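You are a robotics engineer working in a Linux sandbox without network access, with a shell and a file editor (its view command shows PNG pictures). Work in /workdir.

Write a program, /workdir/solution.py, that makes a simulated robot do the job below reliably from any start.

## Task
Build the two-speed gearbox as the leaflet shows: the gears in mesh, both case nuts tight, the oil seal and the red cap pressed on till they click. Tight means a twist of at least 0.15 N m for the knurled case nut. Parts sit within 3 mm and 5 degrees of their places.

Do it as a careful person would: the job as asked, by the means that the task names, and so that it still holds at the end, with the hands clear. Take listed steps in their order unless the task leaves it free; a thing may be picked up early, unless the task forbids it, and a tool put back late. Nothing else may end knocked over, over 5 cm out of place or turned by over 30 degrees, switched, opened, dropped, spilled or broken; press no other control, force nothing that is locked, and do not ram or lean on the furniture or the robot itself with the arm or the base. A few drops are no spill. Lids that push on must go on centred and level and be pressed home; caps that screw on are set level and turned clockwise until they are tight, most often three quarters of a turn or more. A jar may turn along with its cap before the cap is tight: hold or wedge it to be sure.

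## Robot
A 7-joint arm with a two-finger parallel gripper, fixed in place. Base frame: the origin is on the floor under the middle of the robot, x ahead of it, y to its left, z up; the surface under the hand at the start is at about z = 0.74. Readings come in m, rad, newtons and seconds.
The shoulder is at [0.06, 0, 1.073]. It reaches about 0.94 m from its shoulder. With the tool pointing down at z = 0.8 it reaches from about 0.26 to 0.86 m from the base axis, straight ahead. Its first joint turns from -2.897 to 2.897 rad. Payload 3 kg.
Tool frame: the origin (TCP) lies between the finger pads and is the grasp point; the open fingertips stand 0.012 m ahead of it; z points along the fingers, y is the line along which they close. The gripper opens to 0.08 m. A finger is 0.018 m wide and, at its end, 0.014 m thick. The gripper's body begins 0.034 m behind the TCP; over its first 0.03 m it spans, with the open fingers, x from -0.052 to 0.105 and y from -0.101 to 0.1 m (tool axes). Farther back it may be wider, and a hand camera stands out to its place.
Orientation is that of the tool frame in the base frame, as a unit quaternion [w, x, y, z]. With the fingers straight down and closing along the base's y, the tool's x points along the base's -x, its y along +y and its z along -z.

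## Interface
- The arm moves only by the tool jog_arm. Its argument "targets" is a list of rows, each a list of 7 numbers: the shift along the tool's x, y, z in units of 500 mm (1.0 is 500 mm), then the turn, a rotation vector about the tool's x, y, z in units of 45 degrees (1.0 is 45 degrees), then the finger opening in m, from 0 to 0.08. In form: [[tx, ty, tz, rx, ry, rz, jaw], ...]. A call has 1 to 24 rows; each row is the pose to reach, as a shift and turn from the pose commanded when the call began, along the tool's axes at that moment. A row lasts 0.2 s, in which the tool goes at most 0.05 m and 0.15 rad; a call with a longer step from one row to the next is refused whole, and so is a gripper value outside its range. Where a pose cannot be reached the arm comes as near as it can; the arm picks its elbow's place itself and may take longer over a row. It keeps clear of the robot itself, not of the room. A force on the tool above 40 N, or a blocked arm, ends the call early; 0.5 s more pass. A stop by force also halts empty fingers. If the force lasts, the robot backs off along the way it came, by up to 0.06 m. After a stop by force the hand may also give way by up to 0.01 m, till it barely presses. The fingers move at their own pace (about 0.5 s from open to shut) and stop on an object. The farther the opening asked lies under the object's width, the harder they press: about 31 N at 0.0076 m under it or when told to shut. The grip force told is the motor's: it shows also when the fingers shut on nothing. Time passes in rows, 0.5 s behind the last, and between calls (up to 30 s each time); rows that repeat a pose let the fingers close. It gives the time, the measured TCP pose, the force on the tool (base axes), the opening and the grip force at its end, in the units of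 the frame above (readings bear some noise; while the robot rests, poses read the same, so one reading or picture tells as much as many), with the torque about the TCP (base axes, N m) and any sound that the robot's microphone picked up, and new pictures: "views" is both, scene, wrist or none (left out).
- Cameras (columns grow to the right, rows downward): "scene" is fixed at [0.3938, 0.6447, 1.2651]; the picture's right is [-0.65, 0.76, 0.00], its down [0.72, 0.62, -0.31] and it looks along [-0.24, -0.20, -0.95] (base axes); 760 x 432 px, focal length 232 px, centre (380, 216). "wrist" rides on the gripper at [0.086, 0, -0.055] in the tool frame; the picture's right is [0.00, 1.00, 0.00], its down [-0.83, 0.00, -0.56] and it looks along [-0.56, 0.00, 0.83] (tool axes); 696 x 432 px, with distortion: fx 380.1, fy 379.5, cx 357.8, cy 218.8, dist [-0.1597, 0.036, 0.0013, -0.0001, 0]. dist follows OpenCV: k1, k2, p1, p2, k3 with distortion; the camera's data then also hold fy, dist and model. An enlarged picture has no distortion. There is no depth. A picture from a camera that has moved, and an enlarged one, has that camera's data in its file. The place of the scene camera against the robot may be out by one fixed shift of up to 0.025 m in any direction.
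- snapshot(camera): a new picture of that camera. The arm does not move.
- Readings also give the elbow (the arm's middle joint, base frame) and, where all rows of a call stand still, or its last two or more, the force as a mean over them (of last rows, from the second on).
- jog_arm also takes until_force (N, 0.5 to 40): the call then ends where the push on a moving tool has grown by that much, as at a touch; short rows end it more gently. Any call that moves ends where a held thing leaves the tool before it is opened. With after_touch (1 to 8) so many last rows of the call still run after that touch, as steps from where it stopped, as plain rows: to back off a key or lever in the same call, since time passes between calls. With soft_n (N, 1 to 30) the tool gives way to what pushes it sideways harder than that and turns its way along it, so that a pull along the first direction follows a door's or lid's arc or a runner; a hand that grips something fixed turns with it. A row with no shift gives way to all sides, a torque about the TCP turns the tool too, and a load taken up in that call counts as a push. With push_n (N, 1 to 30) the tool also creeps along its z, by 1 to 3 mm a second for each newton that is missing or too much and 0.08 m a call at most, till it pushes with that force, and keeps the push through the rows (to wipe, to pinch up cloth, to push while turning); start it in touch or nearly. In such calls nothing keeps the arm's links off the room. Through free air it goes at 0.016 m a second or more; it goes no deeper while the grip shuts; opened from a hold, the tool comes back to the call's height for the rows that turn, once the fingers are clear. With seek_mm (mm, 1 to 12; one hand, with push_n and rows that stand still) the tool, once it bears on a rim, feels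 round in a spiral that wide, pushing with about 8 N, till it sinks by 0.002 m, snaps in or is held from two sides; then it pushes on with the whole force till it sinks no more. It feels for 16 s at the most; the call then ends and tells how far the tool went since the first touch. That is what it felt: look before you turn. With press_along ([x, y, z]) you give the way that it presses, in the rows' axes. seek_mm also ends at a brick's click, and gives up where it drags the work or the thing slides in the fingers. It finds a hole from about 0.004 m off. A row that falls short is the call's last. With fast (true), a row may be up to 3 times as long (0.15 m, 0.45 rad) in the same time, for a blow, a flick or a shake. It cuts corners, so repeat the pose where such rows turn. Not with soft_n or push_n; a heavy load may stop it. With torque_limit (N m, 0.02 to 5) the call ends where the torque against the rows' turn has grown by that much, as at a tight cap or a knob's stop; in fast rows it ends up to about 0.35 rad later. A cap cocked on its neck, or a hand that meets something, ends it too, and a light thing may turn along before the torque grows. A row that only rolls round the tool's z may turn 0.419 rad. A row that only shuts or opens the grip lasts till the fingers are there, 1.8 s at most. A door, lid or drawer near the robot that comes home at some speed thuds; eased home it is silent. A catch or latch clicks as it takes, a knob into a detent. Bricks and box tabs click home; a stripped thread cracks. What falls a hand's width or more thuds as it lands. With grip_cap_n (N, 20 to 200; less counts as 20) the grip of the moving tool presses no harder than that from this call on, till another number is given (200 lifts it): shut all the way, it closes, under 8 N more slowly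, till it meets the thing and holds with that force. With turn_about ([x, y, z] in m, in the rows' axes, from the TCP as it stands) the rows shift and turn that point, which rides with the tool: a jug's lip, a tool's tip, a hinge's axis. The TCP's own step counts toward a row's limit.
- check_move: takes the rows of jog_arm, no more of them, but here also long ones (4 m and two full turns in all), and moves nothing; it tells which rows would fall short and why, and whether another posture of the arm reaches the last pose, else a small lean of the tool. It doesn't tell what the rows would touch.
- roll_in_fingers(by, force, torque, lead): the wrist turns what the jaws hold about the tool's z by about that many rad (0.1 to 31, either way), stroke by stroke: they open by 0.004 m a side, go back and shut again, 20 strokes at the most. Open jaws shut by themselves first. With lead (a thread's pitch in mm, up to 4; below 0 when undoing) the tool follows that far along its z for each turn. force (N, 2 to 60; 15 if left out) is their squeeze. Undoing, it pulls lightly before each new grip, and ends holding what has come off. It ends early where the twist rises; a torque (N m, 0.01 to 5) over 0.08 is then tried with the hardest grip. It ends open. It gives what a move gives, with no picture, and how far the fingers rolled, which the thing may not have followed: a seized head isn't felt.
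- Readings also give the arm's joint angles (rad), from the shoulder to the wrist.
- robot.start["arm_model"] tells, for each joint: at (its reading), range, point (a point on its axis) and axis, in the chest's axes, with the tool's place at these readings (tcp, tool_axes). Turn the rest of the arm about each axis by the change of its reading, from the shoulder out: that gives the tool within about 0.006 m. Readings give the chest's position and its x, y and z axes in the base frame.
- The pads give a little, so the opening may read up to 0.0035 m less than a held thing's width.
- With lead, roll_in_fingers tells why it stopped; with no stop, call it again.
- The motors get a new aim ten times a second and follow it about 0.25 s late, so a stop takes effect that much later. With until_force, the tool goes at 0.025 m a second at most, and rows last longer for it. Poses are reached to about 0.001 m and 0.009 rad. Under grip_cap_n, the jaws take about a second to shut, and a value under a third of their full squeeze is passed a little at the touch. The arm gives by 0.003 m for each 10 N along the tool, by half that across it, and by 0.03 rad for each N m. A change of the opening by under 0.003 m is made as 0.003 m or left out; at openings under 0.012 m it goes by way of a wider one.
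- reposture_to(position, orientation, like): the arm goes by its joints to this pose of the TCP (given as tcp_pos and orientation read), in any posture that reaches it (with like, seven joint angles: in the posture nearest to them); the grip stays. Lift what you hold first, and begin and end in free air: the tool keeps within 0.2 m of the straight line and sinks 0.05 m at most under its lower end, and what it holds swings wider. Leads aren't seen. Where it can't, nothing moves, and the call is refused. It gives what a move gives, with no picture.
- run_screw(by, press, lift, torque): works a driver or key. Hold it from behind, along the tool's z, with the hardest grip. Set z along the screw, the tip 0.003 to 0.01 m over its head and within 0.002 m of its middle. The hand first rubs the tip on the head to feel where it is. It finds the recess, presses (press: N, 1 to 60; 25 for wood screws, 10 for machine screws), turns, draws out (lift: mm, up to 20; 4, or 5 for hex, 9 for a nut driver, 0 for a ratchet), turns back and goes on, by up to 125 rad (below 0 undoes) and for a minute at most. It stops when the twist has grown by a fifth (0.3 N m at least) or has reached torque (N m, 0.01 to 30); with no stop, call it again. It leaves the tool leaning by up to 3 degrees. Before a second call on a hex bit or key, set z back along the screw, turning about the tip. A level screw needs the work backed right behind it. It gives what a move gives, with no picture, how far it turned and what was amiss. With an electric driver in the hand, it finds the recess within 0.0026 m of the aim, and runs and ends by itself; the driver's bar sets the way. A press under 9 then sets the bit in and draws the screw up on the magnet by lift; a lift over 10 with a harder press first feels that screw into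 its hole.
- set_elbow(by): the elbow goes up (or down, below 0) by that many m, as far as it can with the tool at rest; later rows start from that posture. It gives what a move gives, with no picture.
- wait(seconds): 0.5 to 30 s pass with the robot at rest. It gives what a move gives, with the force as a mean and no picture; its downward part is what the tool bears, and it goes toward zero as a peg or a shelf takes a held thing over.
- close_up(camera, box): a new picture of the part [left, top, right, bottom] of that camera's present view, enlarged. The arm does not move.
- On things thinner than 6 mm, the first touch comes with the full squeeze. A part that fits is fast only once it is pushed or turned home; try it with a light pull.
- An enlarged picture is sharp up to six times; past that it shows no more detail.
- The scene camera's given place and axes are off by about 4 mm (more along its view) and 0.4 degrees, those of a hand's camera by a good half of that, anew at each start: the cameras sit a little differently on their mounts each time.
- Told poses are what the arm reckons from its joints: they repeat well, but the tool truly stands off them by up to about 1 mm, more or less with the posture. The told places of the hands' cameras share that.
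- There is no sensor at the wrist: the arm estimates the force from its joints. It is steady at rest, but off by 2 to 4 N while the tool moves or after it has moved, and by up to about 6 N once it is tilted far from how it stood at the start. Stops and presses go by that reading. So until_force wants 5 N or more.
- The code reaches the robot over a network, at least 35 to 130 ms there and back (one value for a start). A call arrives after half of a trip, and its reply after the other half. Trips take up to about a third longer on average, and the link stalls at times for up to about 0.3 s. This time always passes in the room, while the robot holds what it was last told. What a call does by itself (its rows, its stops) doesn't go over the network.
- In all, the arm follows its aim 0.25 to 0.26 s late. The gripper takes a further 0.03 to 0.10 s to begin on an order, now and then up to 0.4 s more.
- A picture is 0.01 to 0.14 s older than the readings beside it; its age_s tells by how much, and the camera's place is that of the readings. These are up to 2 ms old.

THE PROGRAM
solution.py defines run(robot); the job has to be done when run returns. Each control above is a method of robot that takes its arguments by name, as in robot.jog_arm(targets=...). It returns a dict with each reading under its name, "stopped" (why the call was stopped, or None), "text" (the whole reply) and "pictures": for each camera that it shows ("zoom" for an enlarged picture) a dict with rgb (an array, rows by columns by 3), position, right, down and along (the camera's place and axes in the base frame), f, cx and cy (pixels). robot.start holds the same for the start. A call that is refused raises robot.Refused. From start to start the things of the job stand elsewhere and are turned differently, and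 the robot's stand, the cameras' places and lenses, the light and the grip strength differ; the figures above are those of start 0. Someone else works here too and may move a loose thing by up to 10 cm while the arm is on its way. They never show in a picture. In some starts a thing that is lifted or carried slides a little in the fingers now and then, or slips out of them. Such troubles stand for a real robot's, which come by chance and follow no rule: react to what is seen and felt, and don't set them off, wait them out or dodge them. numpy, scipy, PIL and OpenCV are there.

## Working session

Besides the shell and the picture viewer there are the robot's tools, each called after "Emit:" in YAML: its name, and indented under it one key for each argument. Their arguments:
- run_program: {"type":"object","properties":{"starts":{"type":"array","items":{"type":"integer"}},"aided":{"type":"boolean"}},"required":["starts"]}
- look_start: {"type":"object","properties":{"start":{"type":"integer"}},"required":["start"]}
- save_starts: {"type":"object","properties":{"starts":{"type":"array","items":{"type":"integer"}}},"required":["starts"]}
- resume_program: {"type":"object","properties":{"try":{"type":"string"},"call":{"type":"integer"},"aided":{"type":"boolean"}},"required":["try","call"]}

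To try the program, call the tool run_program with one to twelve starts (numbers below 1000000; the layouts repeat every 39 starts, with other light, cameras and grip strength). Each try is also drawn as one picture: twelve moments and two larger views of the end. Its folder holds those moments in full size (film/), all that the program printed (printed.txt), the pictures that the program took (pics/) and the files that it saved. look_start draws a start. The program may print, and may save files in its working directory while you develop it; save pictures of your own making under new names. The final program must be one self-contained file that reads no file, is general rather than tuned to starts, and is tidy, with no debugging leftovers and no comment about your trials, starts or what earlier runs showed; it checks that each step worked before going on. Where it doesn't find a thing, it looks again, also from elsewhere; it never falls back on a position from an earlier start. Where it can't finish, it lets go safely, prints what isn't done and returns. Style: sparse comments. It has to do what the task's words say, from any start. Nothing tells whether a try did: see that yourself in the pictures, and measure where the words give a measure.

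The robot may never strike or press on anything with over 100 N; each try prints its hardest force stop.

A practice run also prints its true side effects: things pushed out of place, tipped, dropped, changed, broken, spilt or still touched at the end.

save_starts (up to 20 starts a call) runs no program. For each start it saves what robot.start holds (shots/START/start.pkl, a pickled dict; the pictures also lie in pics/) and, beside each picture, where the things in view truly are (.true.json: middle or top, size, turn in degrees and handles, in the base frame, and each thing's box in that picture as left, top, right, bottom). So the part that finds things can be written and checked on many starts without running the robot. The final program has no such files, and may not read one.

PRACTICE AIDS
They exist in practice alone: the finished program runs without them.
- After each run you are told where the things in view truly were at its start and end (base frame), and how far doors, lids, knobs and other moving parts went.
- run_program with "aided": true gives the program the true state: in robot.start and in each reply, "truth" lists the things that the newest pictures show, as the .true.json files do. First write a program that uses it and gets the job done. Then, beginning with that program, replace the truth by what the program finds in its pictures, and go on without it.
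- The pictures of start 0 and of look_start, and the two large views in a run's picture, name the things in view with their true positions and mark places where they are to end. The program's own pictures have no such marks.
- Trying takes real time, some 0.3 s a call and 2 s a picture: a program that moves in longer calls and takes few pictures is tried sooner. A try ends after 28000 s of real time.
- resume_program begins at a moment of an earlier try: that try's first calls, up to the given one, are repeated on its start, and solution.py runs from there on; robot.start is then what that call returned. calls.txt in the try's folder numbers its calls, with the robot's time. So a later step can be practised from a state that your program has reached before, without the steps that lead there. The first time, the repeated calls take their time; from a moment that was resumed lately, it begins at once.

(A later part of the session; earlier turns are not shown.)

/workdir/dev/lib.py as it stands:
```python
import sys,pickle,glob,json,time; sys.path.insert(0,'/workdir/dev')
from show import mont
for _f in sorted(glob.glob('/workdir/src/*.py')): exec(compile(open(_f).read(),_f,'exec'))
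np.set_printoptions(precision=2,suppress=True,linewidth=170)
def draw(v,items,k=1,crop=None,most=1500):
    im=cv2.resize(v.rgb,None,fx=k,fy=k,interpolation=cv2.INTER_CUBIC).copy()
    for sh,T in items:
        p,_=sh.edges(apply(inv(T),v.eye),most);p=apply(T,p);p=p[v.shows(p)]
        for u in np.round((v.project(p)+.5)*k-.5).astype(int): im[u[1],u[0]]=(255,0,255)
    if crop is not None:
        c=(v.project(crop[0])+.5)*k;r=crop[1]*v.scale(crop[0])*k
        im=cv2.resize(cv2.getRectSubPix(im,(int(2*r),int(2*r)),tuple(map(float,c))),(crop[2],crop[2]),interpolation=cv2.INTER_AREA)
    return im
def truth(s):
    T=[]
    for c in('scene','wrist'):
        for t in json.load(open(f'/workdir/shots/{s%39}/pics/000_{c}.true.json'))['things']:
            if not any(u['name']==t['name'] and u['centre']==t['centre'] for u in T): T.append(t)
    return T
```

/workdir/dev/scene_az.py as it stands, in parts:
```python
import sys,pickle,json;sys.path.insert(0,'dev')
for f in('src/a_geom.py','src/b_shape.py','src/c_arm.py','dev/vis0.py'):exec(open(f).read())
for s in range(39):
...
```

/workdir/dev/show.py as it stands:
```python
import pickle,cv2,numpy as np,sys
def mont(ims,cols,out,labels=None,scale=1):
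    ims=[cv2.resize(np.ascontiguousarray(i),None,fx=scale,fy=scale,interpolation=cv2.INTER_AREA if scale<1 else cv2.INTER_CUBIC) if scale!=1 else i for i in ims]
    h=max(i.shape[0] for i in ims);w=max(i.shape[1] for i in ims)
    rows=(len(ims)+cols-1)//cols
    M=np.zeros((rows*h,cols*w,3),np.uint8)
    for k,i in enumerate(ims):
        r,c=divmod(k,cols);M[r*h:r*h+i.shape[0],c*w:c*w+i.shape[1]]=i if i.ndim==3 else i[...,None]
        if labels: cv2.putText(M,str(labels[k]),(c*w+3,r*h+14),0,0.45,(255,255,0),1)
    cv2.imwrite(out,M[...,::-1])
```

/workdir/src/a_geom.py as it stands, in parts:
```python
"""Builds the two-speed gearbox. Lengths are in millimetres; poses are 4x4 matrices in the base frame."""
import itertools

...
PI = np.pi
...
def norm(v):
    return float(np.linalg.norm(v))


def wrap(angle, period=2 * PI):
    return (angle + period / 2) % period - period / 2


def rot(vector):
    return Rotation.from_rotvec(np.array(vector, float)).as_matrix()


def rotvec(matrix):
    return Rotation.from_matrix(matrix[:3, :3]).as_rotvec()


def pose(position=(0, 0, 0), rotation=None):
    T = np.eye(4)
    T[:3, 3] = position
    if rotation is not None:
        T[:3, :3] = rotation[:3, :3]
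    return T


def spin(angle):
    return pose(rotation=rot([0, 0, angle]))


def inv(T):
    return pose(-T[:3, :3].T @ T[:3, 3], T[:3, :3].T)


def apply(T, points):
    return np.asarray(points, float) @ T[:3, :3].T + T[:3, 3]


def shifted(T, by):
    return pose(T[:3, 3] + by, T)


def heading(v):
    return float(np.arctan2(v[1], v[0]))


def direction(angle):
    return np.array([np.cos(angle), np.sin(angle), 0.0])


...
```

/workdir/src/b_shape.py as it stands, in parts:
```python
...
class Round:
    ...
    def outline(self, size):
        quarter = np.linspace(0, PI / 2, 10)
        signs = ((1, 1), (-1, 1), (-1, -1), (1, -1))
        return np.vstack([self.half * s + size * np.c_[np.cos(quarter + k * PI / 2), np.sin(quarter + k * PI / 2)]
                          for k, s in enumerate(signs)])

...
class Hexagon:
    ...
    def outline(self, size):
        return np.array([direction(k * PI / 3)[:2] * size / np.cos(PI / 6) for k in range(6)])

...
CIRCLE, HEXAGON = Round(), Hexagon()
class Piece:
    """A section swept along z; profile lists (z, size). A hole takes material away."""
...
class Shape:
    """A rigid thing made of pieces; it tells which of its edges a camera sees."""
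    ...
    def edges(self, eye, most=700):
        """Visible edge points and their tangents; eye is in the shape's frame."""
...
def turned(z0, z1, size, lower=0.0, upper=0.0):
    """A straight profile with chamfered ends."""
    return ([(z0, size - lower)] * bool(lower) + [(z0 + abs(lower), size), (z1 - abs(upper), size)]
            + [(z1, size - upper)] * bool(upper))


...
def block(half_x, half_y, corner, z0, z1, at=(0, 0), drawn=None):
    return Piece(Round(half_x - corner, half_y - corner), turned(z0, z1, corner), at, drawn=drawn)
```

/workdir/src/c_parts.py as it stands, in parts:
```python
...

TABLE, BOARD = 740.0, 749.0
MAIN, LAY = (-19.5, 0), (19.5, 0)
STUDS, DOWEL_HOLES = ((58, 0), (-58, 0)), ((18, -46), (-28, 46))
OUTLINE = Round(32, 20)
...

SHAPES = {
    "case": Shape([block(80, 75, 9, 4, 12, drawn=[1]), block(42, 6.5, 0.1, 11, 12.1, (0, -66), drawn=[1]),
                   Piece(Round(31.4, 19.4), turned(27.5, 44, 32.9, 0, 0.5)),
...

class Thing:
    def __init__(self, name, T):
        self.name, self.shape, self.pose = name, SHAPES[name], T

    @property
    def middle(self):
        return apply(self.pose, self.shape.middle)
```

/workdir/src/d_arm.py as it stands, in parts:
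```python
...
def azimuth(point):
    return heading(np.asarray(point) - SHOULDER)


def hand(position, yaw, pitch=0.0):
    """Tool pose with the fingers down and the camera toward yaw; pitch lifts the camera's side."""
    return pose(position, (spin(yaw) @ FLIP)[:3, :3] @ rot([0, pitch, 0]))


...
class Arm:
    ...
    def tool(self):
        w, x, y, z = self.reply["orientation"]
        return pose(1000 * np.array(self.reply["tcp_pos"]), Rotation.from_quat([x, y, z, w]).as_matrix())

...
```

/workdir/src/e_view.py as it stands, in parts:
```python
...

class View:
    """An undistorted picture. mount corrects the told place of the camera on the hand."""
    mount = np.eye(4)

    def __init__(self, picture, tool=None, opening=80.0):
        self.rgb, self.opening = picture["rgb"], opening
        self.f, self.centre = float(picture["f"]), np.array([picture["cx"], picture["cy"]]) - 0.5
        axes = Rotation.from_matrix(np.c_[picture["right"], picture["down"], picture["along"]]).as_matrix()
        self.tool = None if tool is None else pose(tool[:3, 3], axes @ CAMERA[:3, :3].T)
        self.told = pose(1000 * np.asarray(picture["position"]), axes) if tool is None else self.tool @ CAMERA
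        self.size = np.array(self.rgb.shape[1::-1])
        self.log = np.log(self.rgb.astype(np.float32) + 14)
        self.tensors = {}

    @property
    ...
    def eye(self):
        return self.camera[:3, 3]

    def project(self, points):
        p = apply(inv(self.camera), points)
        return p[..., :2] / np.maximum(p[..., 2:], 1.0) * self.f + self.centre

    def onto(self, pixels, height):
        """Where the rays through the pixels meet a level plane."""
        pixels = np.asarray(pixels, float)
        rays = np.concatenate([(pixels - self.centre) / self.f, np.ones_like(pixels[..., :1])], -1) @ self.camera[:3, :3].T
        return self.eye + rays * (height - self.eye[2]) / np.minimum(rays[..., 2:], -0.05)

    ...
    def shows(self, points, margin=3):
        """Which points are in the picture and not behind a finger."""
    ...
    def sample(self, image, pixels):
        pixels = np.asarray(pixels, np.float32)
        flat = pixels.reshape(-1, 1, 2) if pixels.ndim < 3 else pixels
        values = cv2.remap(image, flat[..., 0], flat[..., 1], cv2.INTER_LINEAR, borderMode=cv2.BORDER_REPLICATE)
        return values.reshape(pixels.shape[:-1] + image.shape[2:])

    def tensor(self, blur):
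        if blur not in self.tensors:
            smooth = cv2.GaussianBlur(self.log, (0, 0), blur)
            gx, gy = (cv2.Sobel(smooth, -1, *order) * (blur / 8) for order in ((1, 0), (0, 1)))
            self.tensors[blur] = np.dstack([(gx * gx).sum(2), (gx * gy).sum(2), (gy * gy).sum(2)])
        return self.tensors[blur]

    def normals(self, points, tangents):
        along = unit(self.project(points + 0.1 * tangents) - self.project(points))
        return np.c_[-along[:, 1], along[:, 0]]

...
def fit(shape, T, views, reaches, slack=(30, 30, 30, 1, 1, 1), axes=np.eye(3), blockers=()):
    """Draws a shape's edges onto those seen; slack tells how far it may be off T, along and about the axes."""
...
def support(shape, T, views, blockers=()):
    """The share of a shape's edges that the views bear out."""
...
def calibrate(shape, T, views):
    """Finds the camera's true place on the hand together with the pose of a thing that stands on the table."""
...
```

```bash
cd /workdir && python3 - <<'E'
s=open('src/e_view.py').read()
s=s.replace('''class View:
    """An undistorted picture. mount corrects the told place of the camera on the hand."""
    mount = np.eye(4)
''','''TINTS = {"wood": (0.17, -0.37), "table": (-0.25, -0.21), "grey": (0.0, -0.06), "brass": (0.22, -0.7),
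         "bronze": (0.55, -0.55), "brown": (0.37, -0.38), "green": (-0.43, -0.34), "deep green": (-0.65, -0.24),
         "blue": (-0.22, 0.27), "red": (0.85, -0.05)}


class View:
    """An undistorted picture. mount corrects the camera's told place on the hand; cast is the light's colour."""
    mount, cast = np.eye(4), np.zeros(2)
''')
s=s.replace('''        self.size = np.array(self.rgb.shape[1::-1])
        self.log = np.log(self.rgb.astype(np.float32) + 14)
        self.tensors = {}
''','''        self.forget()

    def forget(self):
        self.size = np.array(self.rgb.shape[1::-1])
        self.log = np.log(self.rgb.astype(np.float32) + 14)
        self.tensors, self.tints = {}, None

    def cropped(self, point, half, scale):
        """The part round a point, with scale pixels to a millimetre."""
        crop, k, size = copy.copy(self), scale / self.scale(point), 2 * int(half * scale) + 1
        offset = size // 2 - k * self.project(point)
        smooth = cv2.GaussianBlur(self.rgb, (0, 0), 0.4 / k) if k < 0.8 else self.rgb
        crop.rgb = cv2.warpAffine(smooth, np.c_[k * np.eye(2), offset], (size, size), borderMode=cv2.BORDER_REPLICATE)
        crop.f, crop.centre = k * self.f, k * self.centre + offset
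        crop.forget()
        return crop

    def chroma(self):
        smooth = cv2.GaussianBlur(self.log, (0, 0), 0.9)
        return smooth[..., ::2] - smooth[..., 1:2] - View.cast.astype(np.float32)

    def tint(self, *names):
        """How likely each pixel has one of these colours."""
        if self.tints is None:
            gaps = np.square(self.chroma()[:, :, None] - np.float32(list(TINTS.values()))).sum(-1)
            odds = np.exp((gaps.min(-1, keepdims=True) - gaps) / 0.012)
            self.tints = odds / odds.sum(-1, keepdims=True)
        return self.tints[..., [list(TINTS).index(name) for name in names]].sum(-1)
''')
s+='''def search(view, shape, colours, poses, radius):
    """Slides each pose across the picture by up to radius; returns the best place of each, best first."""
    middle = apply(poses[0], shape.middle)
    scale = np.clip(34 / shape.extent, 0.7, 2.4)
    crop = view.cropped(middle, 1.5 * shape.extent + radius + 12, scale)
    J, maps = crop.tensor(0.9), []
    for c, s in (direction(k * PI / 8)[:2] for k in range(8)):
        edge = np.maximum(3 * (J[..., 0] * c * c + 2 * J[..., 1] * c * s + J[..., 2] * s * s) - 2 * (J[..., 0] + J[..., 2]), 0)
        edge = np.float32(edge / (edge + 0.035 ** 2))
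        maps.append(0.5 * (edge + cv2.dilate(edge, np.ones((3, 3)))) - 0.6 * cv2.blur(edge, (11, 11)))
    reach = int(radius * scale)
    windows = np.lib.stride_tricks.sliding_window_view(np.array(maps + [crop.tint(*colours)]), (2 * reach + 1,) * 2, (1, 2))

    def mean(channel, pixels):
        x, y = np.clip(np.round(pixels).astype(int) - reach, 0, windows.shape[1] - 1).T
        return windows[channel, y, x].mean(0)

    found = []
    for T in poses:
        points, tangents = shape.edges(apply(inv(T), view.eye), 300)
        points = apply(T, points)
        n = crop.normals(points, tangents @ T[:3, :3].T)
        score = mean(np.round(np.arctan2(n[:, 1], n[:, 0]) * 8 / PI).astype(int) % 8, crop.project(points))
        score += 0.25 * mean(8, crop.project(apply(T, shape.filling))) - 0.2 * mean(8, surround(crop, shape, T))
        y, x = np.unravel_index(score.argmax(), score.shape)
        middle = apply(T, shape.middle)
        found.append((score.max(), shifted(T, crop.onto(crop.project(middle) + [x - reach, y - reach], middle[2]) - middle)))
    return [T for _, T in sorted(found, key=lambda pair: -pair[0])]


def surround(view, shape, T):
    """Pixels just outside a shape's outline."""
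    pixels = view.project(apply(T, shape.points))
    ways = np.array([direction(k * PI / 12)[:2] for k in range(24)])
    return pixels[np.argmax(pixels @ ways.T, 0)] + ways * (1.5 + 1.5 * view.scale(T[:3, 3]))


'''
open('src/e_view.py','w').write(s)
s=open('src/a_geom.py').read().replace('import itertools','import copy\nimport itertools');open('src/a_geom.py','w').write(s)
s=open('src/c_parts.py').read()
s=s.replace('''SHAPES = {
''','''PLANK = block(150, 150, 9, 0, 9, drawn=[1])

SHAPES = {
    "board": Shape([PLANK], 6.0),
    "holder board": Shape([PLANK, *[block(3, 55, 0.1, 9, 17, (x, -72)) for x in (-102, -42)],
                           *[block(14, 14, 2, 9, 19, (x, -35)) for x in (45, 108)],
                           *[block(12, 12, 2, 9, 19, (x, 110)) for x in (50, 109)],
                           *[Piece(CIRCLE, turned(9, 19, 2.6), (x, 38)) for x in (48, 109)]], 3.0),
    "gear board": Shape([PLANK, *[block(3, 17.5, 0.1, 9, 17, (x, -6)) for x in (62, 76.5)]], 3.0),
''')
open('src/c_parts.py','w').write(s)
E
cat > src/f_bench.py <<'E'
# ---------------------------------------------------------------- the bench

GRID = 2.5


def plan_view(views, image_of, height):
    """The pictures' mean, seen from straight above, over the robot's surroundings; also each cell's place."""
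    steps = np.arange(-1150, 1150, GRID)
    places = np.dstack([*np.meshgrid(steps, steps), np.full((len(steps),) * 2, height)])
    shown = [view.shows(places) for view in views]
    images = [view.sample(image_of(view), view.project(places)) for view in views]
    return sum(image * seen for image, seen in zip(images, shown)) / np.maximum(sum(shown), 1), places


def patches(mask, closing):
    """The filled outlines of a mask's patches, largest first."""
    mask = cv2.morphologyEx(np.uint8(mask), cv2.MORPH_OPEN, np.ones((3, 3)))
    mask = cv2.morphologyEx(mask, cv2.MORPH_CLOSE, np.ones((closing, closing)))
    outlines = sorted(cv2.findContours(mask, cv2.RETR_EXTERNAL, cv2.CHAIN_APPROX_NONE)[0], key=cv2.contourArea, reverse=True)
    return [cv2.fillConvexPoly(np.zeros_like(mask), cv2.convexHull(outline), 1) > 0 for outline in outlines[:4]]


def read_bench(views):
    """From overview pictures: the two boards, the case and the leaflet's foot; None if one is not in them."""
    for _ in range(2):
        wood = np.vstack([view.chroma()[view.tint("wood") > 0.9] for view in views])
        green = np.vstack([view.chroma()[view.tint("table") > 0.9] for view in views])
        if min(len(wood), len(green)) < 2000:
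            return None
        View.cast = View.cast + (np.median(wood, 0) - TINTS["wood"] + np.median(green, 0) - TINTS["table"]) / 2
        for view in views:
            view.forget()
    green, places = plan_view(views, lambda view: view.tint("table"), TABLE)
    table = patches(green > 0.5, 9)[0]
    boards = []
    for patch in patches((plan_view(views, lambda view: view.tint("wood"), BOARD)[0] > 0.45) & table, 5):
        centre, sides, angle = cv2.minAreaRect(np.float32(places[patch][:, :2]))
        if 255 < min(sides) and max(sides) < 345:
            T = pose((*centre, TABLE), spin(np.radians(angle)))
            boards.append(fit(SHAPES["board"], T, views, (25, 15, 8, 5), STANDING))
    plates = patches((plan_view(views, lambda view: view.tint("blue"), TABLE + 12)[0] > 0.45) & table, 13)
    if len(boards) != 2 or not plates:
        return None
    boards.sort(key=lambda T: -azimuth(T[:3, 3]))
    along = heading(boards[1][:3, 3] - boards[0][:3, 3])
    boards = [T @ spin(PI / 2 * round((along - heading(T[:3, 0])) / (PI / 2))) for T in boards]
    frame = pose((boards[0][:3, 3] + boards[1][:3, 3]) / 2, spin(along + np.mean([wrap(heading(T[:3, 0]) - along) for T in boards])))
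    middle = min((places[plate].mean(0) for plate in plates if plate.sum() * GRID ** 2 > 6000),
                 key=lambda place: norm(place - frame[:3, 3]), default=None)
    if middle is None:
        return None
    view = min(views, key=lambda view: norm(view.project(middle) - view.centre))
    turns = [pose(middle, spin(k * PI / 30)) for k in range(60)]
    found = [fit(SHAPES["case"], T, views, (6, 4, 3), STANDING) for T in search(view, SHAPES["case"], ("grey", "blue"), turns, 35)[:6]]
    label = [[x, -66, 12] for x in np.linspace(-38, 38, 20)]
    case = max(found, key=lambda T: support(SHAPES["case"], T, views)
               + max(view.sample(view.tint("brass"), view.project(apply(T, label))).mean() for view in views))
    paper = plan_view(views, lambda view: view.tint("grey") * (view.log[..., 1] > np.median(view.log[..., 1]) + 0.15), BOARD)[0]
    sheet = apply(inv(frame), places[cv2.erode(np.uint8(paper > 0.7), np.ones((2, 2))) > 0 & table])
    return frame, boards, case, sheet


STANDING = (40, 40, 0.3, 0.002, 0.002, 0.3)
E
cat > /tmp/s.py <<'E'
exec(open('dev/lib.py').read())
ims=[]
for s in (0,1,2,9):
    L=pickle.load(open(f'runs/009_start{s}/survey.pkl','rb'));View.mount=np.eye(4);View.cast=np.zeros(2)
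    V=[View(l['pic'],l['tool']) for l in L[:2]];t0=time.time()
    F,B,C,sheet=read_bench(V)
    print(s,View.cast,C[:3,3],np.degrees(heading(C[:3,0])),truth(s)[0]['yaw'],time.time()-t0)
    ims.append(draw(V[0],[(SHAPES['case'],C),(SHAPES['holder board'],B[0]),(SHAPES['gear board'],B[1])]))
    im=np.zeros((434,696,3),np.uint8)
    for x,y,_ in sheet: 
        u,v=int(348+x/2),int(330-y/2)
        if 0<=u<696 and 0<=v<434: im[v,u]=255
    ims.append(im)
mont(ims,2,'v/m1.png')
E
python3 /tmp/s.py
```

```text
0 [-0.02 -0.02] [147.11 582.56 739.96] -1.6964691812726378 -2.0 4.579775810241699
1 [-0.02  0.06] [447.56 368.16 740.24] -113.32826609920387 -113.0 4.3974480628967285
2 [ 0.04 -0.04] [554.64 301.16 739.99] -45.843841489393256 -45.0 4.279531002044678
9 [ 0.02 -0.  ] [207.77 638.42 739.74] -8.352453214469584 -8.0 4.4458136558532715
```

View /workdir/v/m1.png

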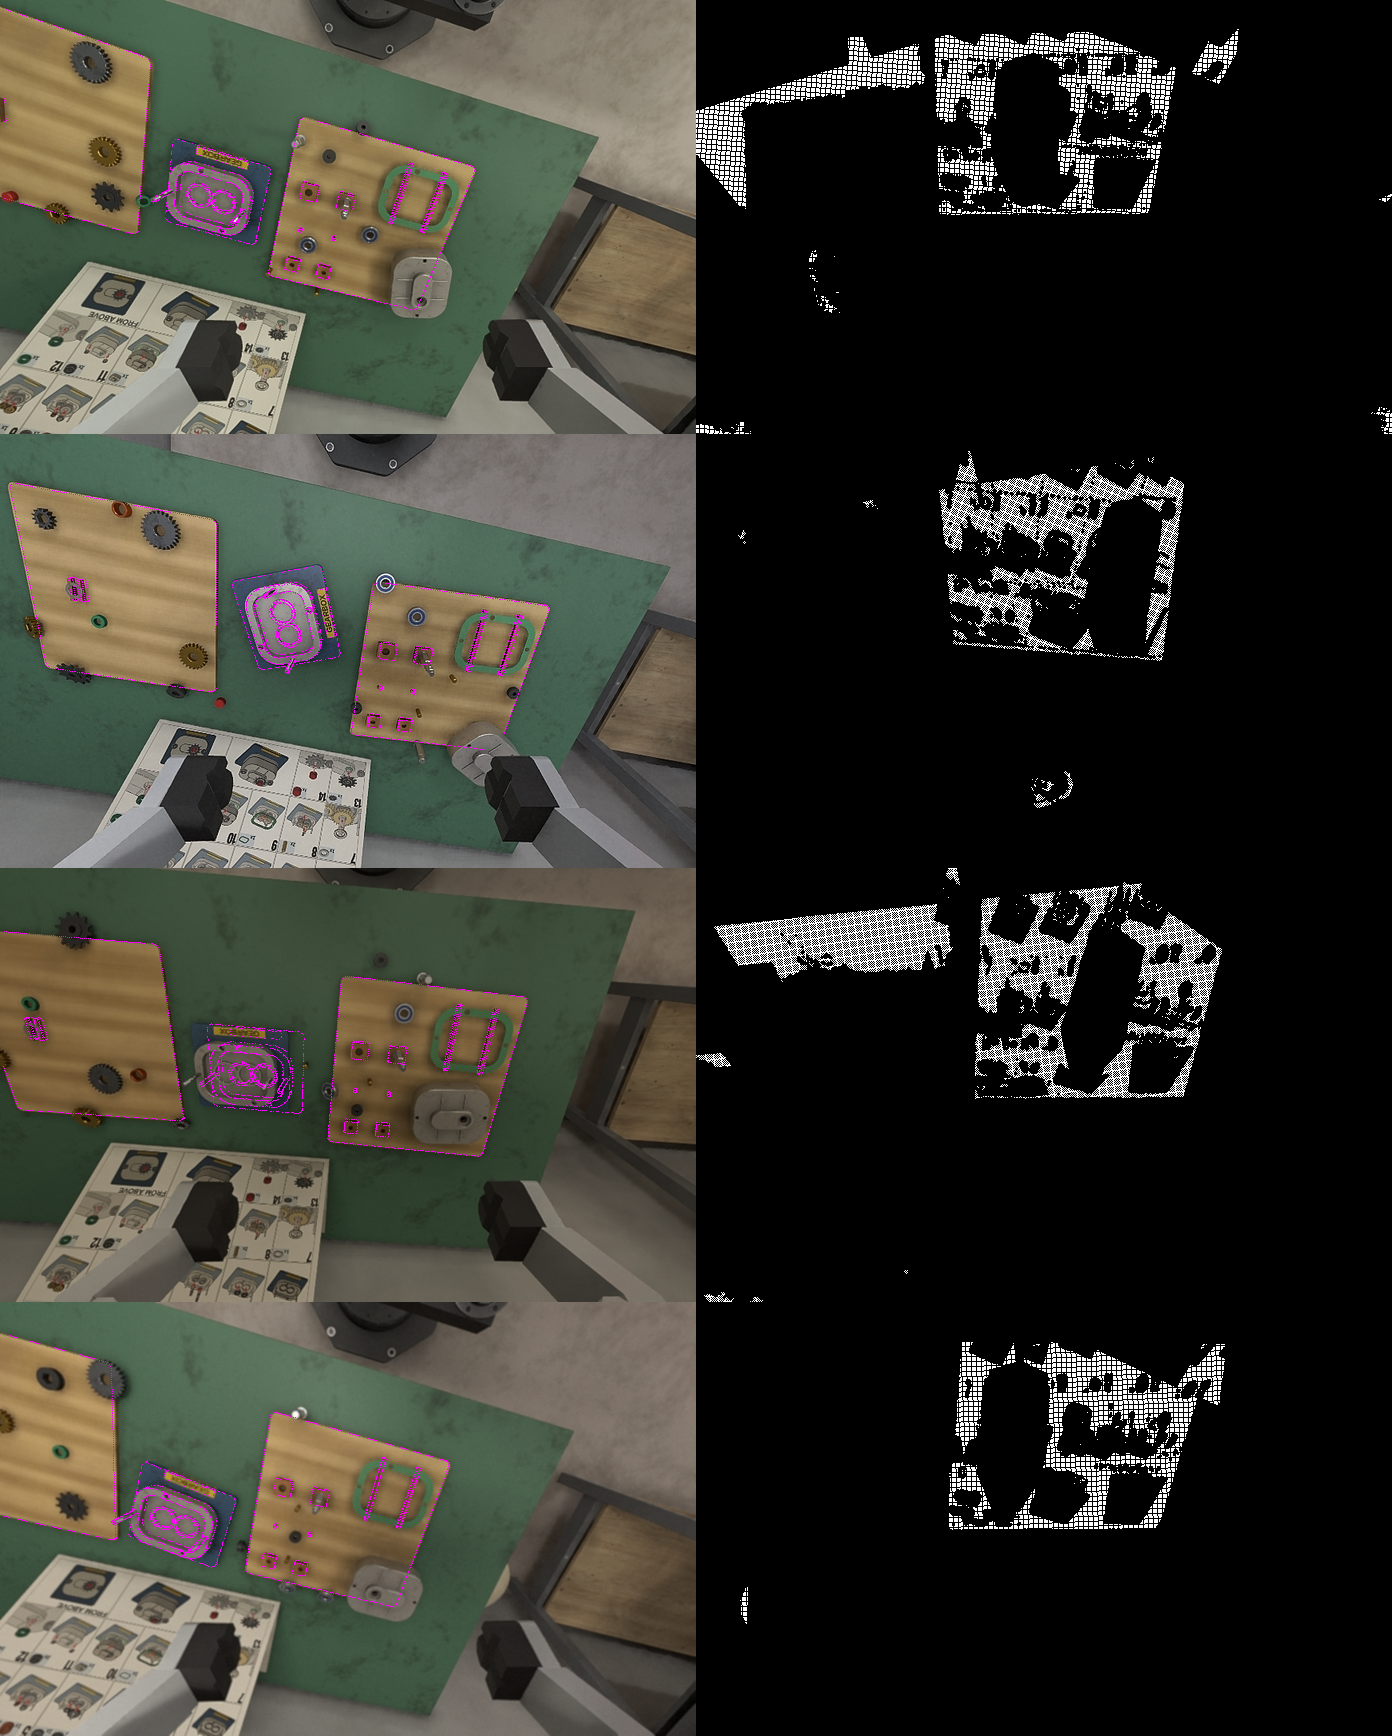

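```bash
cd /workdir && python3 - <<'E'
s=open('src/f_bench.py').read()
i=s.index('    plates = patches(')
s=s[:i]+'''    if len(boards) != 2:
        return None
    boards.sort(key=lambda T: -azimuth(T[:3, 3]))
    along = heading(boards[1][:3, 3] - boards[0][:3, 3])
    boards = [T @ spin(PI / 2 * round((along - heading(T[:3, 0])) / (PI / 2))) for T in boards]
    frame = pose((boards[0][:3, 3] + boards[1][:3, 3]) / 2, spin(along + np.mean([wrap(heading(T[:3, 0]) - along) for T in boards])))
    blue = plan_view(views, lambda view: view.tint("blue"), TABLE + 12)[0] * table
    blue[apply(inv(frame), places)[..., 1] > 230] = 0
    case = places.reshape(-1, 3)[cv2.blur(blue, (64, 64)).argmax()]
    paper = plan_view(views, lambda view: view.tint("grey") * (view.log[..., 1] > np.median(view.log[..., 1])), BOARD)[0]
    sheets = patches((paper > 0.7) & table & (apply(inv(frame), places)[..., 1] > 130), 11)
    if not sheets:
        return None
    sheet = apply(inv(frame), places[sheets[0]])
    foot = sheet[sheet[:, 1] < sheet[:, 1].min() + 60]
    T = frame @ pose(((foot[:, 0].min() + foot[:, 0].max()) / 2, foot[:, 1].min() + 8, 10), rot([LEAFLET_SLOPE, 0, 0]))
    leaflet = fit(SHAPES["leaflet"], T, views, (25, 15, 8, 5), (30, 30, 2, 0.02, 0.002, 0.2), frame)
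    return frame, [Thing("holder board", boards[0]), Thing("gear board", boards[1])], Thing("leaflet", leaflet), case


def find_case(view, near):
    shape, label = SHAPES["case"], [[x, -66, 12] for x in np.linspace(-38, 38, 20)]
    turns = [pose((*near[:2], TABLE), spin(k * PI / 36)) for k in range(72)]
    found = [fit(shape, T, [view], (5, 3, 2), STANDING) for T in search(view, shape, ("grey", "blue"), turns, 50)[:6]]
    return max(found, key=lambda T: support(shape, T, [view]) + 0.3 * view.sample(view.tint("brass"), view.project(apply(T, label))).mean())


def ground(boards, points):
    """The height of the table or board under each point."""
    on_board = [np.abs(apply(inv(board.pose), points)[..., :2]).max(-1) < 150 for board in boards]
    return np.where(np.any(on_board, 0), BOARD, TABLE)


def attitudes(kind, leaning):
    """The rotations to try for a part: standing, or leaning and lying."""
    leans = [np.eye(3)] if not leaning else [
        rot(direction(2 * PI * k / count) * np.radians(angle)) for angle, count in kind.leans for k in range(count)]
    count = kind.phases if not leaning or kind.period > 1.1 else min(kind.phases, 3)
    return [lean @ rot([0, 0, kind.period * k / count]) for lean in leans for k in range(count)]


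def likeness(thing, views, blockers=()):
    """How well the pictures bear a part out, by its edges and its colour."""
    inside, outside = [], []
    for view in views:
        tint, filling = view.tint(*KINDS[thing.name].colours), apply(thing.pose, thing.shape.filling)
        inside += list(view.sample(np.maximum(tint, 0.7 * (view.rgb.max(-1) > 247)).astype(np.float32), view.project(filling))[view.shows(filling)])
        outside += list(view.sample(tint, surround(view, thing.shape, thing.pose)))
    colour = np.clip(1.25 * np.sum(inside) / (len(inside) + 2), 0, 1) * (1 - 0.7 * np.mean(outside))
    return support(thing.shape, thing.pose, views, blockers) * (0.2 + 0.8 * colour)


def locate(name, views, near, radius, boards, enough=1.0):
    """The best pose of a part within radius of a place, and its likeness; leaning poses are tried unless a standing one is enough."""
    kind, shape, best = KINDS[name], SHAPES[name], (0.0, None)
    for leaning in (False, True)[:1 + bool(kind.leans)]:
        poses = []
        for R in attitudes(kind, leaning):
            T = pose((0, 0, 0), R) @ pose(-shape.middle)
            rise = np.ptp(apply(T, shape.points)[:, 2]) / 2
            height = ground(boards, near) + kind.raised + rise if not leaning else TABLE + rise + 4 * (R[2, 2] < 0.1)
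            poses.append(shifted(T, views[0].onto(views[0].project(near), height)))
        for T in search(views[0], shape, kind.colours, poses, radius)[:5 if leaning else 2]:
            lean = 0.15 if leaning else 0.03
            thing = Thing(name, fit(shape, T, views, (2.5, 1.5, 1, 0.7), (9, 9, 3, lean, lean, 0.2)))
            best = max(best, (likeness(thing, views) - 0.03 * leaning, thing), key=lambda pair: pair[0])
        if best[0] > enough:
            break
    return best


def seeds(view, name, boards):
    """Places in a picture where a blot of a part's colour and size lies."""
    kind, shape = KINDS[name], SHAPES[name]
    size = min(shape.radius, 45) * view.scale(view.onto(view.centre, BOARD))
    tint = view.tint(*kind.colours[:1]) if name == "bearing" else view.tint(*kind.colours)
    tint = np.maximum(tint, 0.5 * (view.rgb.max(-1) > 247)) if kind.colours[0] in ("grey", "brass") else tint
    blots = cv2.GaussianBlur(np.float32(tint), (0, 0), 0.75 * size) - cv2.GaussianBlur(np.float32(tint), (0, 0), 1.8 * size)
    y, x = np.nonzero((blots > 0.04) & (blots == cv2.dilate(blots, np.ones((int(1.5 * size) | 1,) * 2))))
    places = view.onto(np.c_[x, y], BOARD + min(shape.height / 2, 20))
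    return sorted(zip(blots[y, x], places), key=lambda pair: -pair[0])
'''
s=s.replace("GRID = 2.5\n","GRID = 2.5\nSTANDING = (40, 40, 0.3, 0.002, 0.002, 0.3)\n").replace('''the two boards, the case and the leaflet's foot; None if one is not in them.''','''the bench's frame, its boards, the leaflet and the case's place; None if they don't show.''')
open('src/f_bench.py','w').write(s)
s=open('src/c_parts.py').read()
s=s.replace('''    "case": Shape(''','''    "leaflet": Shape([block(208, 260, 0.1, -200, 0, (0, 260), drawn=[1])], 8.0),
    "case": Shape(''').replace("TABLE, BOARD = 740.0, 749.0\n","TABLE, BOARD = 740.0, 749.0\nLEAFLET_SLOPE = np.radians(58)\n")
s=s.replace('''class Thing:''','''TIPPED, ROLLING = ((17, 10), (34, 14)), ((17, 8), (35, 12), (55, 12), (90, 24))


@dataclass
class Kind:
    """How a part looks and may lie: its edges repeat after a turn by period, which is tried in so many phases."""
    colours: tuple
    leans: tuple
    period: float = 0.0
    phases: int = 1
    count: int = 1
    raised: float = 0.0


KINDS = {
    "bearing": Kind(("blue", "grey"), TIPPED, count=2),
    "lay shaft": Kind(("grey",), ((92, 40),), PI / 3, 4),
    "main shaft": Kind(("grey",), ((91, 48),), PI / 3, 4),
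    "large gear": Kind(("grey",), TIPPED, 2 * PI / 26, 3),
    "pinion": Kind(("grey",), TIPPED, 2 * PI / 13, 5),
    "selector ring": Kind(("grey",), ROLLING, PI / 3, 2),
    "spacer": Kind(("bronze",), ROLLING),
    "small brass gear": Kind(("brass",), TIPPED, 2 * PI / 17, 4),
    "large brass gear": Kind(("brass",), TIPPED, 2 * PI / 22, 3),
    "washer": Kind(("grey",), TIPPED, raised=8),
    "dowel": Kind(("brass",), ((65, 16), (90, 24)), count=2),
    "gasket": Kind(("green",), (), 2 * PI, 72, raised=8),
    "cover": Kind(("grey",), (), 2 * PI, 72),
    "nut": Kind(("grey",), ROLLING, count=2),
    "seal": Kind(("deep green", "green"), ROLLING),
    "sprocket": Kind(("grey",), TIPPED, PI / 6, 4),
    "cap": Kind(("red",), ROLLING),
}


class Thing:''')
open('src/c_parts.py','w').write(s)
s=open('src/a_geom.py').read().replace('import itertools\n','import itertools\nfrom dataclasses import dataclass\n');open('src/a_geom.py','w').write(s)
E
cat > dev/t_survey.py <<'E'
exec(open('dev/lib.py').read())
def take_stock(views,boards,case,leaflet):
    found=[]
    for name,kind in KINDS.items():
        cands=[]
        for view in views:
            for b,p in seeds(view,name,boards):
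                q=apply(inv(case),p);l=apply(inv(leaflet.pose),p)
                if (abs(q[0])<80 and abs(q[1])<75) or (abs(l[0])<225 and l[1]>0): continue
                edge=np.min(np.r_[view.project(p),view.size-view.project(p)])/view.scale(p)
                if edge<0.6*SHAPES[name].radius+3: continue
                cands.append((b*min(1,edge/(SHAPES[name].extent+8)),p,view))
        cands.sort(key=lambda c:-c[0]);done=[]
        for b,p,view in cands:
            if sum(norm(p-q)<20 for q in done)>=2 or len(done)>=(22 if kind.colours==('grey',) and SHAPES[name].radius<40 else 8): continue
            done.append(p)
            sc,th=locate(name,[view],p,8+0.35*SHAPES[name].extent,boards,.55)
            found.append((sc,th,view,b))
    return found
for s in map(int,sys.argv[1:]):
    L=pickle.load(open(f'runs/009_start{s}/survey.pkl','rb'));View.mount=np.eye(4);View.cast=np.zeros(2)
    V=[View(l['pic'],l['tool']) for l in L];t0=time.time()
    F,B,leaf,c=read_bench(V[:2]);C=find_case(V[2],c);C=calibrate(SHAPES['case'],C,V[2:6])
    print(s,c,C[:3,3],'leaflet',apply(inv(F),leaf.pose[:3,3]),np.degrees(rotvec(inv(F)@leaf.pose)),round(time.time()-t0,1))
    found=take_stock(V[6:],B,C,leaf);found.sort(key=lambda f:-f[0]);print('time',time.time()-t0,len(found))
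    keep=[]
    for f in found:
        if all(norm((f[1].middle-g[1].middle)[:2])>0.6*(f[1].shape.radius+g[1].shape.radius)+4 for g in keep): keep.append(f)
    keep=keep[:24]
    mont([draw(f[2],[(f[1].shape,f[1].pose)],3,(f[1].middle,f[1].shape.extent+8,150),500) for f in keep],12,f'v/s{s}.png',[f'{f[1].name[:11]} {f[0]:.2f}' for f in keep])
E
python3 dev/t_survey.py 0 2 > v/o1.txt & python3 dev/t_survey.py 1 9; wait; cat v/o1.txt; python3 -c "
import cv2,numpy as np
cv2.imwrite('v/m1.png',np.vstack([cv2.imread(f'v/s{s}.png') for s in (0,1,2,9)]))"
```

```text
1 [460.  347.5 740. ] [447.08 367.43 740.23] leaflet [-28.06 220.7   11.16] [58.04 -2.33 -4.21] 5.8
time 92.32423448562622 221
9 [205.  637.5 740. ] [209.5  636.42 739.91] leaflet [ 22.96 204.48   5.86] [56.67  0.19  0.22] 6.1
time 95.02146053314209 220
0 [147.5 582.5 740. ] [148.81 579.54 740.26] leaflet [  0.92 233.73   6.97] [58.09 -0.59 -1.23] 6.0
time 91.38927149772644 218
2 [547.5 262.5 740. ] [571.37 283.37 739.88] leaflet [ 70.7  199.03   8.1 ] [57.78 -0.48 -1.12] 6.3
time 98.00176358222961 213
```

View /workdir/v/m1.png

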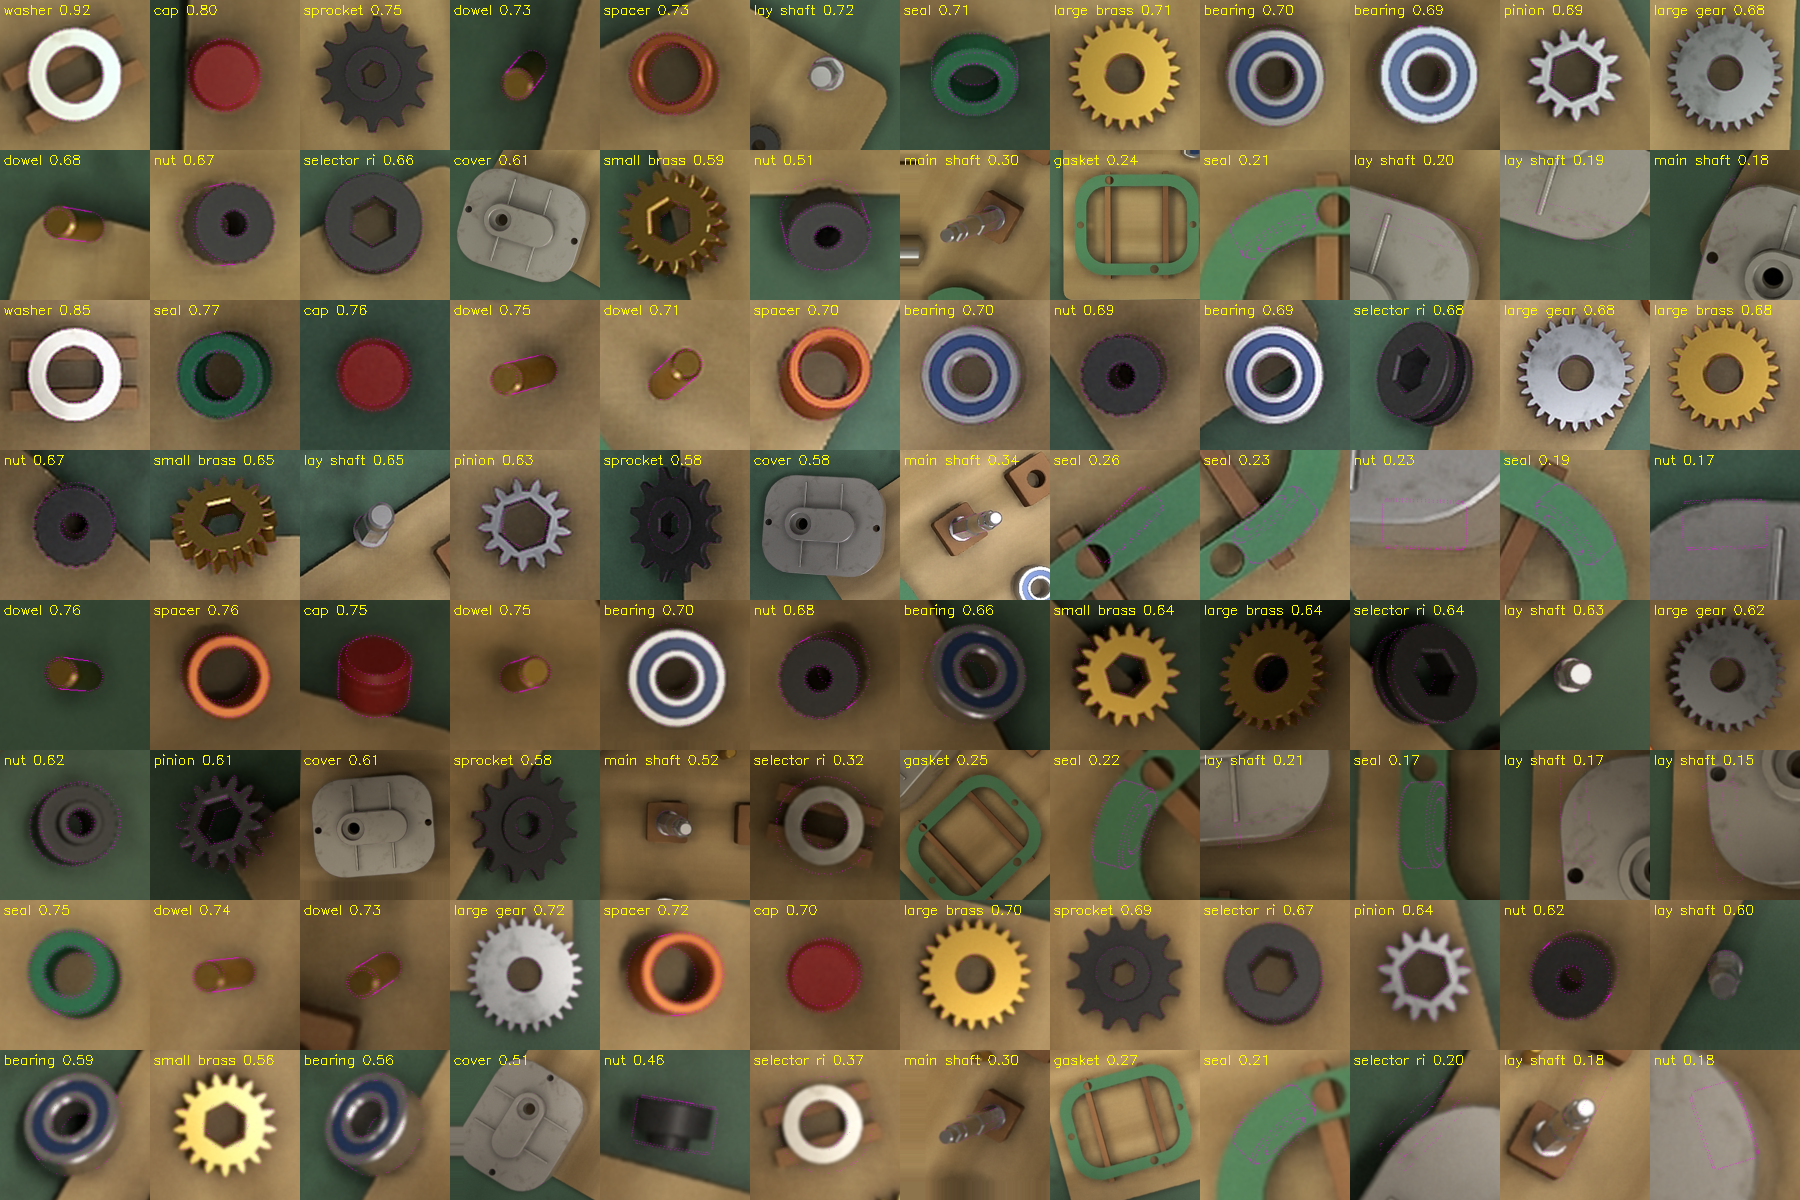

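```bash
cd /workdir
cat > /tmp/s.py <<'E'
exec(open('dev/lib.py').read())
sh=SHAPES['case']
for s in(9,2):
    L=pickle.load(open(f'runs/009_start{s}/survey.pkl','rb'));View.mount=np.eye(4)
    V=[View(l['pic'],l['tool']) for l in L];t=truth(s)[0]
    for v,l in zip(V[2:6],L[2:6]): print('age',l['pic'].get('age_s'),'tool',v.tool[:3,3],'cam-told',l['pic']['position']*np.array(1000)-v.told[:3,3], np.degrees(rotvec(inv(l['tool'])@v.tool)))
    C=find_case(V[2],np.array(t['centre'])*1000)
    for k in range(5):
        C=calibrate(sh,C,V[2:6]);print(C[:3,3],View.mount[:3,3],np.degrees(rotvec(View.mount)),[round(support(sh,C,[v]),2) for v in V[2:6]])
    for v in V[2:6]:
        T=fit(sh,C,[v],(3,2,1,1,.7,.7),(5,5,5,.02,.02,.1));print(T[:3,3]-C[:3,3],np.degrees(rotvec(T@inv(C))),round(support(sh,T,[v]),2))
E
python3 /tmp/s.py
```

```text
age 0.04 tool [209.8 631.7 954.8] cam-told [ 0.92 -0.33  0.09] [-0.08  0.12  0.19]
age 0.022 tool [153.6 632.1 915.2] cam-told [ 0.93 -0.45  0.08] [0.07 0.09 0.12]
age 0.03 tool [304.9 594.3 969.1] cam-told [0.29 0.16 0.37] [-0.04 -0.03  0.15]
age 0.035 tool [223.4 666.5 932.9] cam-told [ 0.52 -0.28  0.05] [ 0.02 -0.03  0.17]
[209.5  636.44 739.91] [ 1.66 -0.42 -1.1 ] [ 0.15 -0.29  0.85] [0.62, 0.19, 0.21, 0.23]
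[209.68 633.85 739.8 ] [ 0.96 -2.18 -0.72] [ 0.28 -0.18  0.54] [0.54, 0.56, 0.48, 0.49]
[209.62 633.81 739.68] [ 0.56 -2.24 -0.63] [ 0.28 -0.09  0.45] [0.55, 0.56, 0.49, 0.5]
[209.6  633.79 739.58] [ 0.38 -2.28 -0.55] [ 0.29 -0.05  0.41] [0.55, 0.56, 0.49, 0.5]
[209.59 633.78 739.5 ] [ 0.3  -2.32 -0.49] [ 0.29 -0.03  0.39] [0.55, 0.56, 0.49, 0.51]
[-0.49  0.08 -0.29] [-0.05  0.05  0.01] 0.65
[ 0.14 -0.2  -0.26] [ 0.11 -0.08  0.09] 0.61
[0.59 0.13 0.62] [-0.13 -0.01 -0.01] 0.6
[0.53 0.14 0.54] [ 0.33 -0.31  0.03] 0.55
age 0.017 tool [569.3 283.1 956.3] cam-told [-0.29 -0.58  0.45] [0.02 0.06 0.02]
age 0.022 tool [531.2 324.3 915.4] cam-told [-0.2  -0.56  0.16] [ 0.01 -0.12 -0.06]
age 0.034 tool [604.9 186.8 968.7] cam-told [-0.7  -0.22  0.07] [-0.05  0.05  0.04]
age 0.038 tool [604.3 296.4 932.3] cam-told [-0.39 -0.63  0.09] [-0.04 -0.   -0.02]
[571.37 283.37 739.87] [ 0.2  -0.04  0.98] [0.11 0.01 0.18] [0.65, 0.61, 0.58, 0.57]
[571.37 283.34 739.73] [ 0.28 -0.05  1.1 ] [ 0.13 -0.01  0.19] [0.66, 0.61, 0.59, 0.57]
[571.37 283.33 739.61] [ 0.28 -0.08  1.19] [ 0.13 -0.01  0.19] [0.66, 0.61, 0.59, 0.57]
[571.36 283.32 739.52] [ 0.29 -0.11  1.26] [ 0.14 -0.01  0.19] [0.66, 0.6, 0.6, 0.57]
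[571.36 283.32 739.45] [ 0.3  -0.15  1.32] [ 0.14 -0.01  0.19] [0.66, 0.6, 0.6, 0.57]
[ 0.1   0.1  -0.61] [ 0.11 -0.01  0.1 ] 0.67
[ 0.08 -0.03  0.23] [ 0.02  0.14 -0.14] 0.64
[-0.03 -0.28  0.09] [ 0.09 -0.05 -0.07] 0.64
[0.08 0.19 0.16] [ 0.03 -0.14  0.08] 0.59
```

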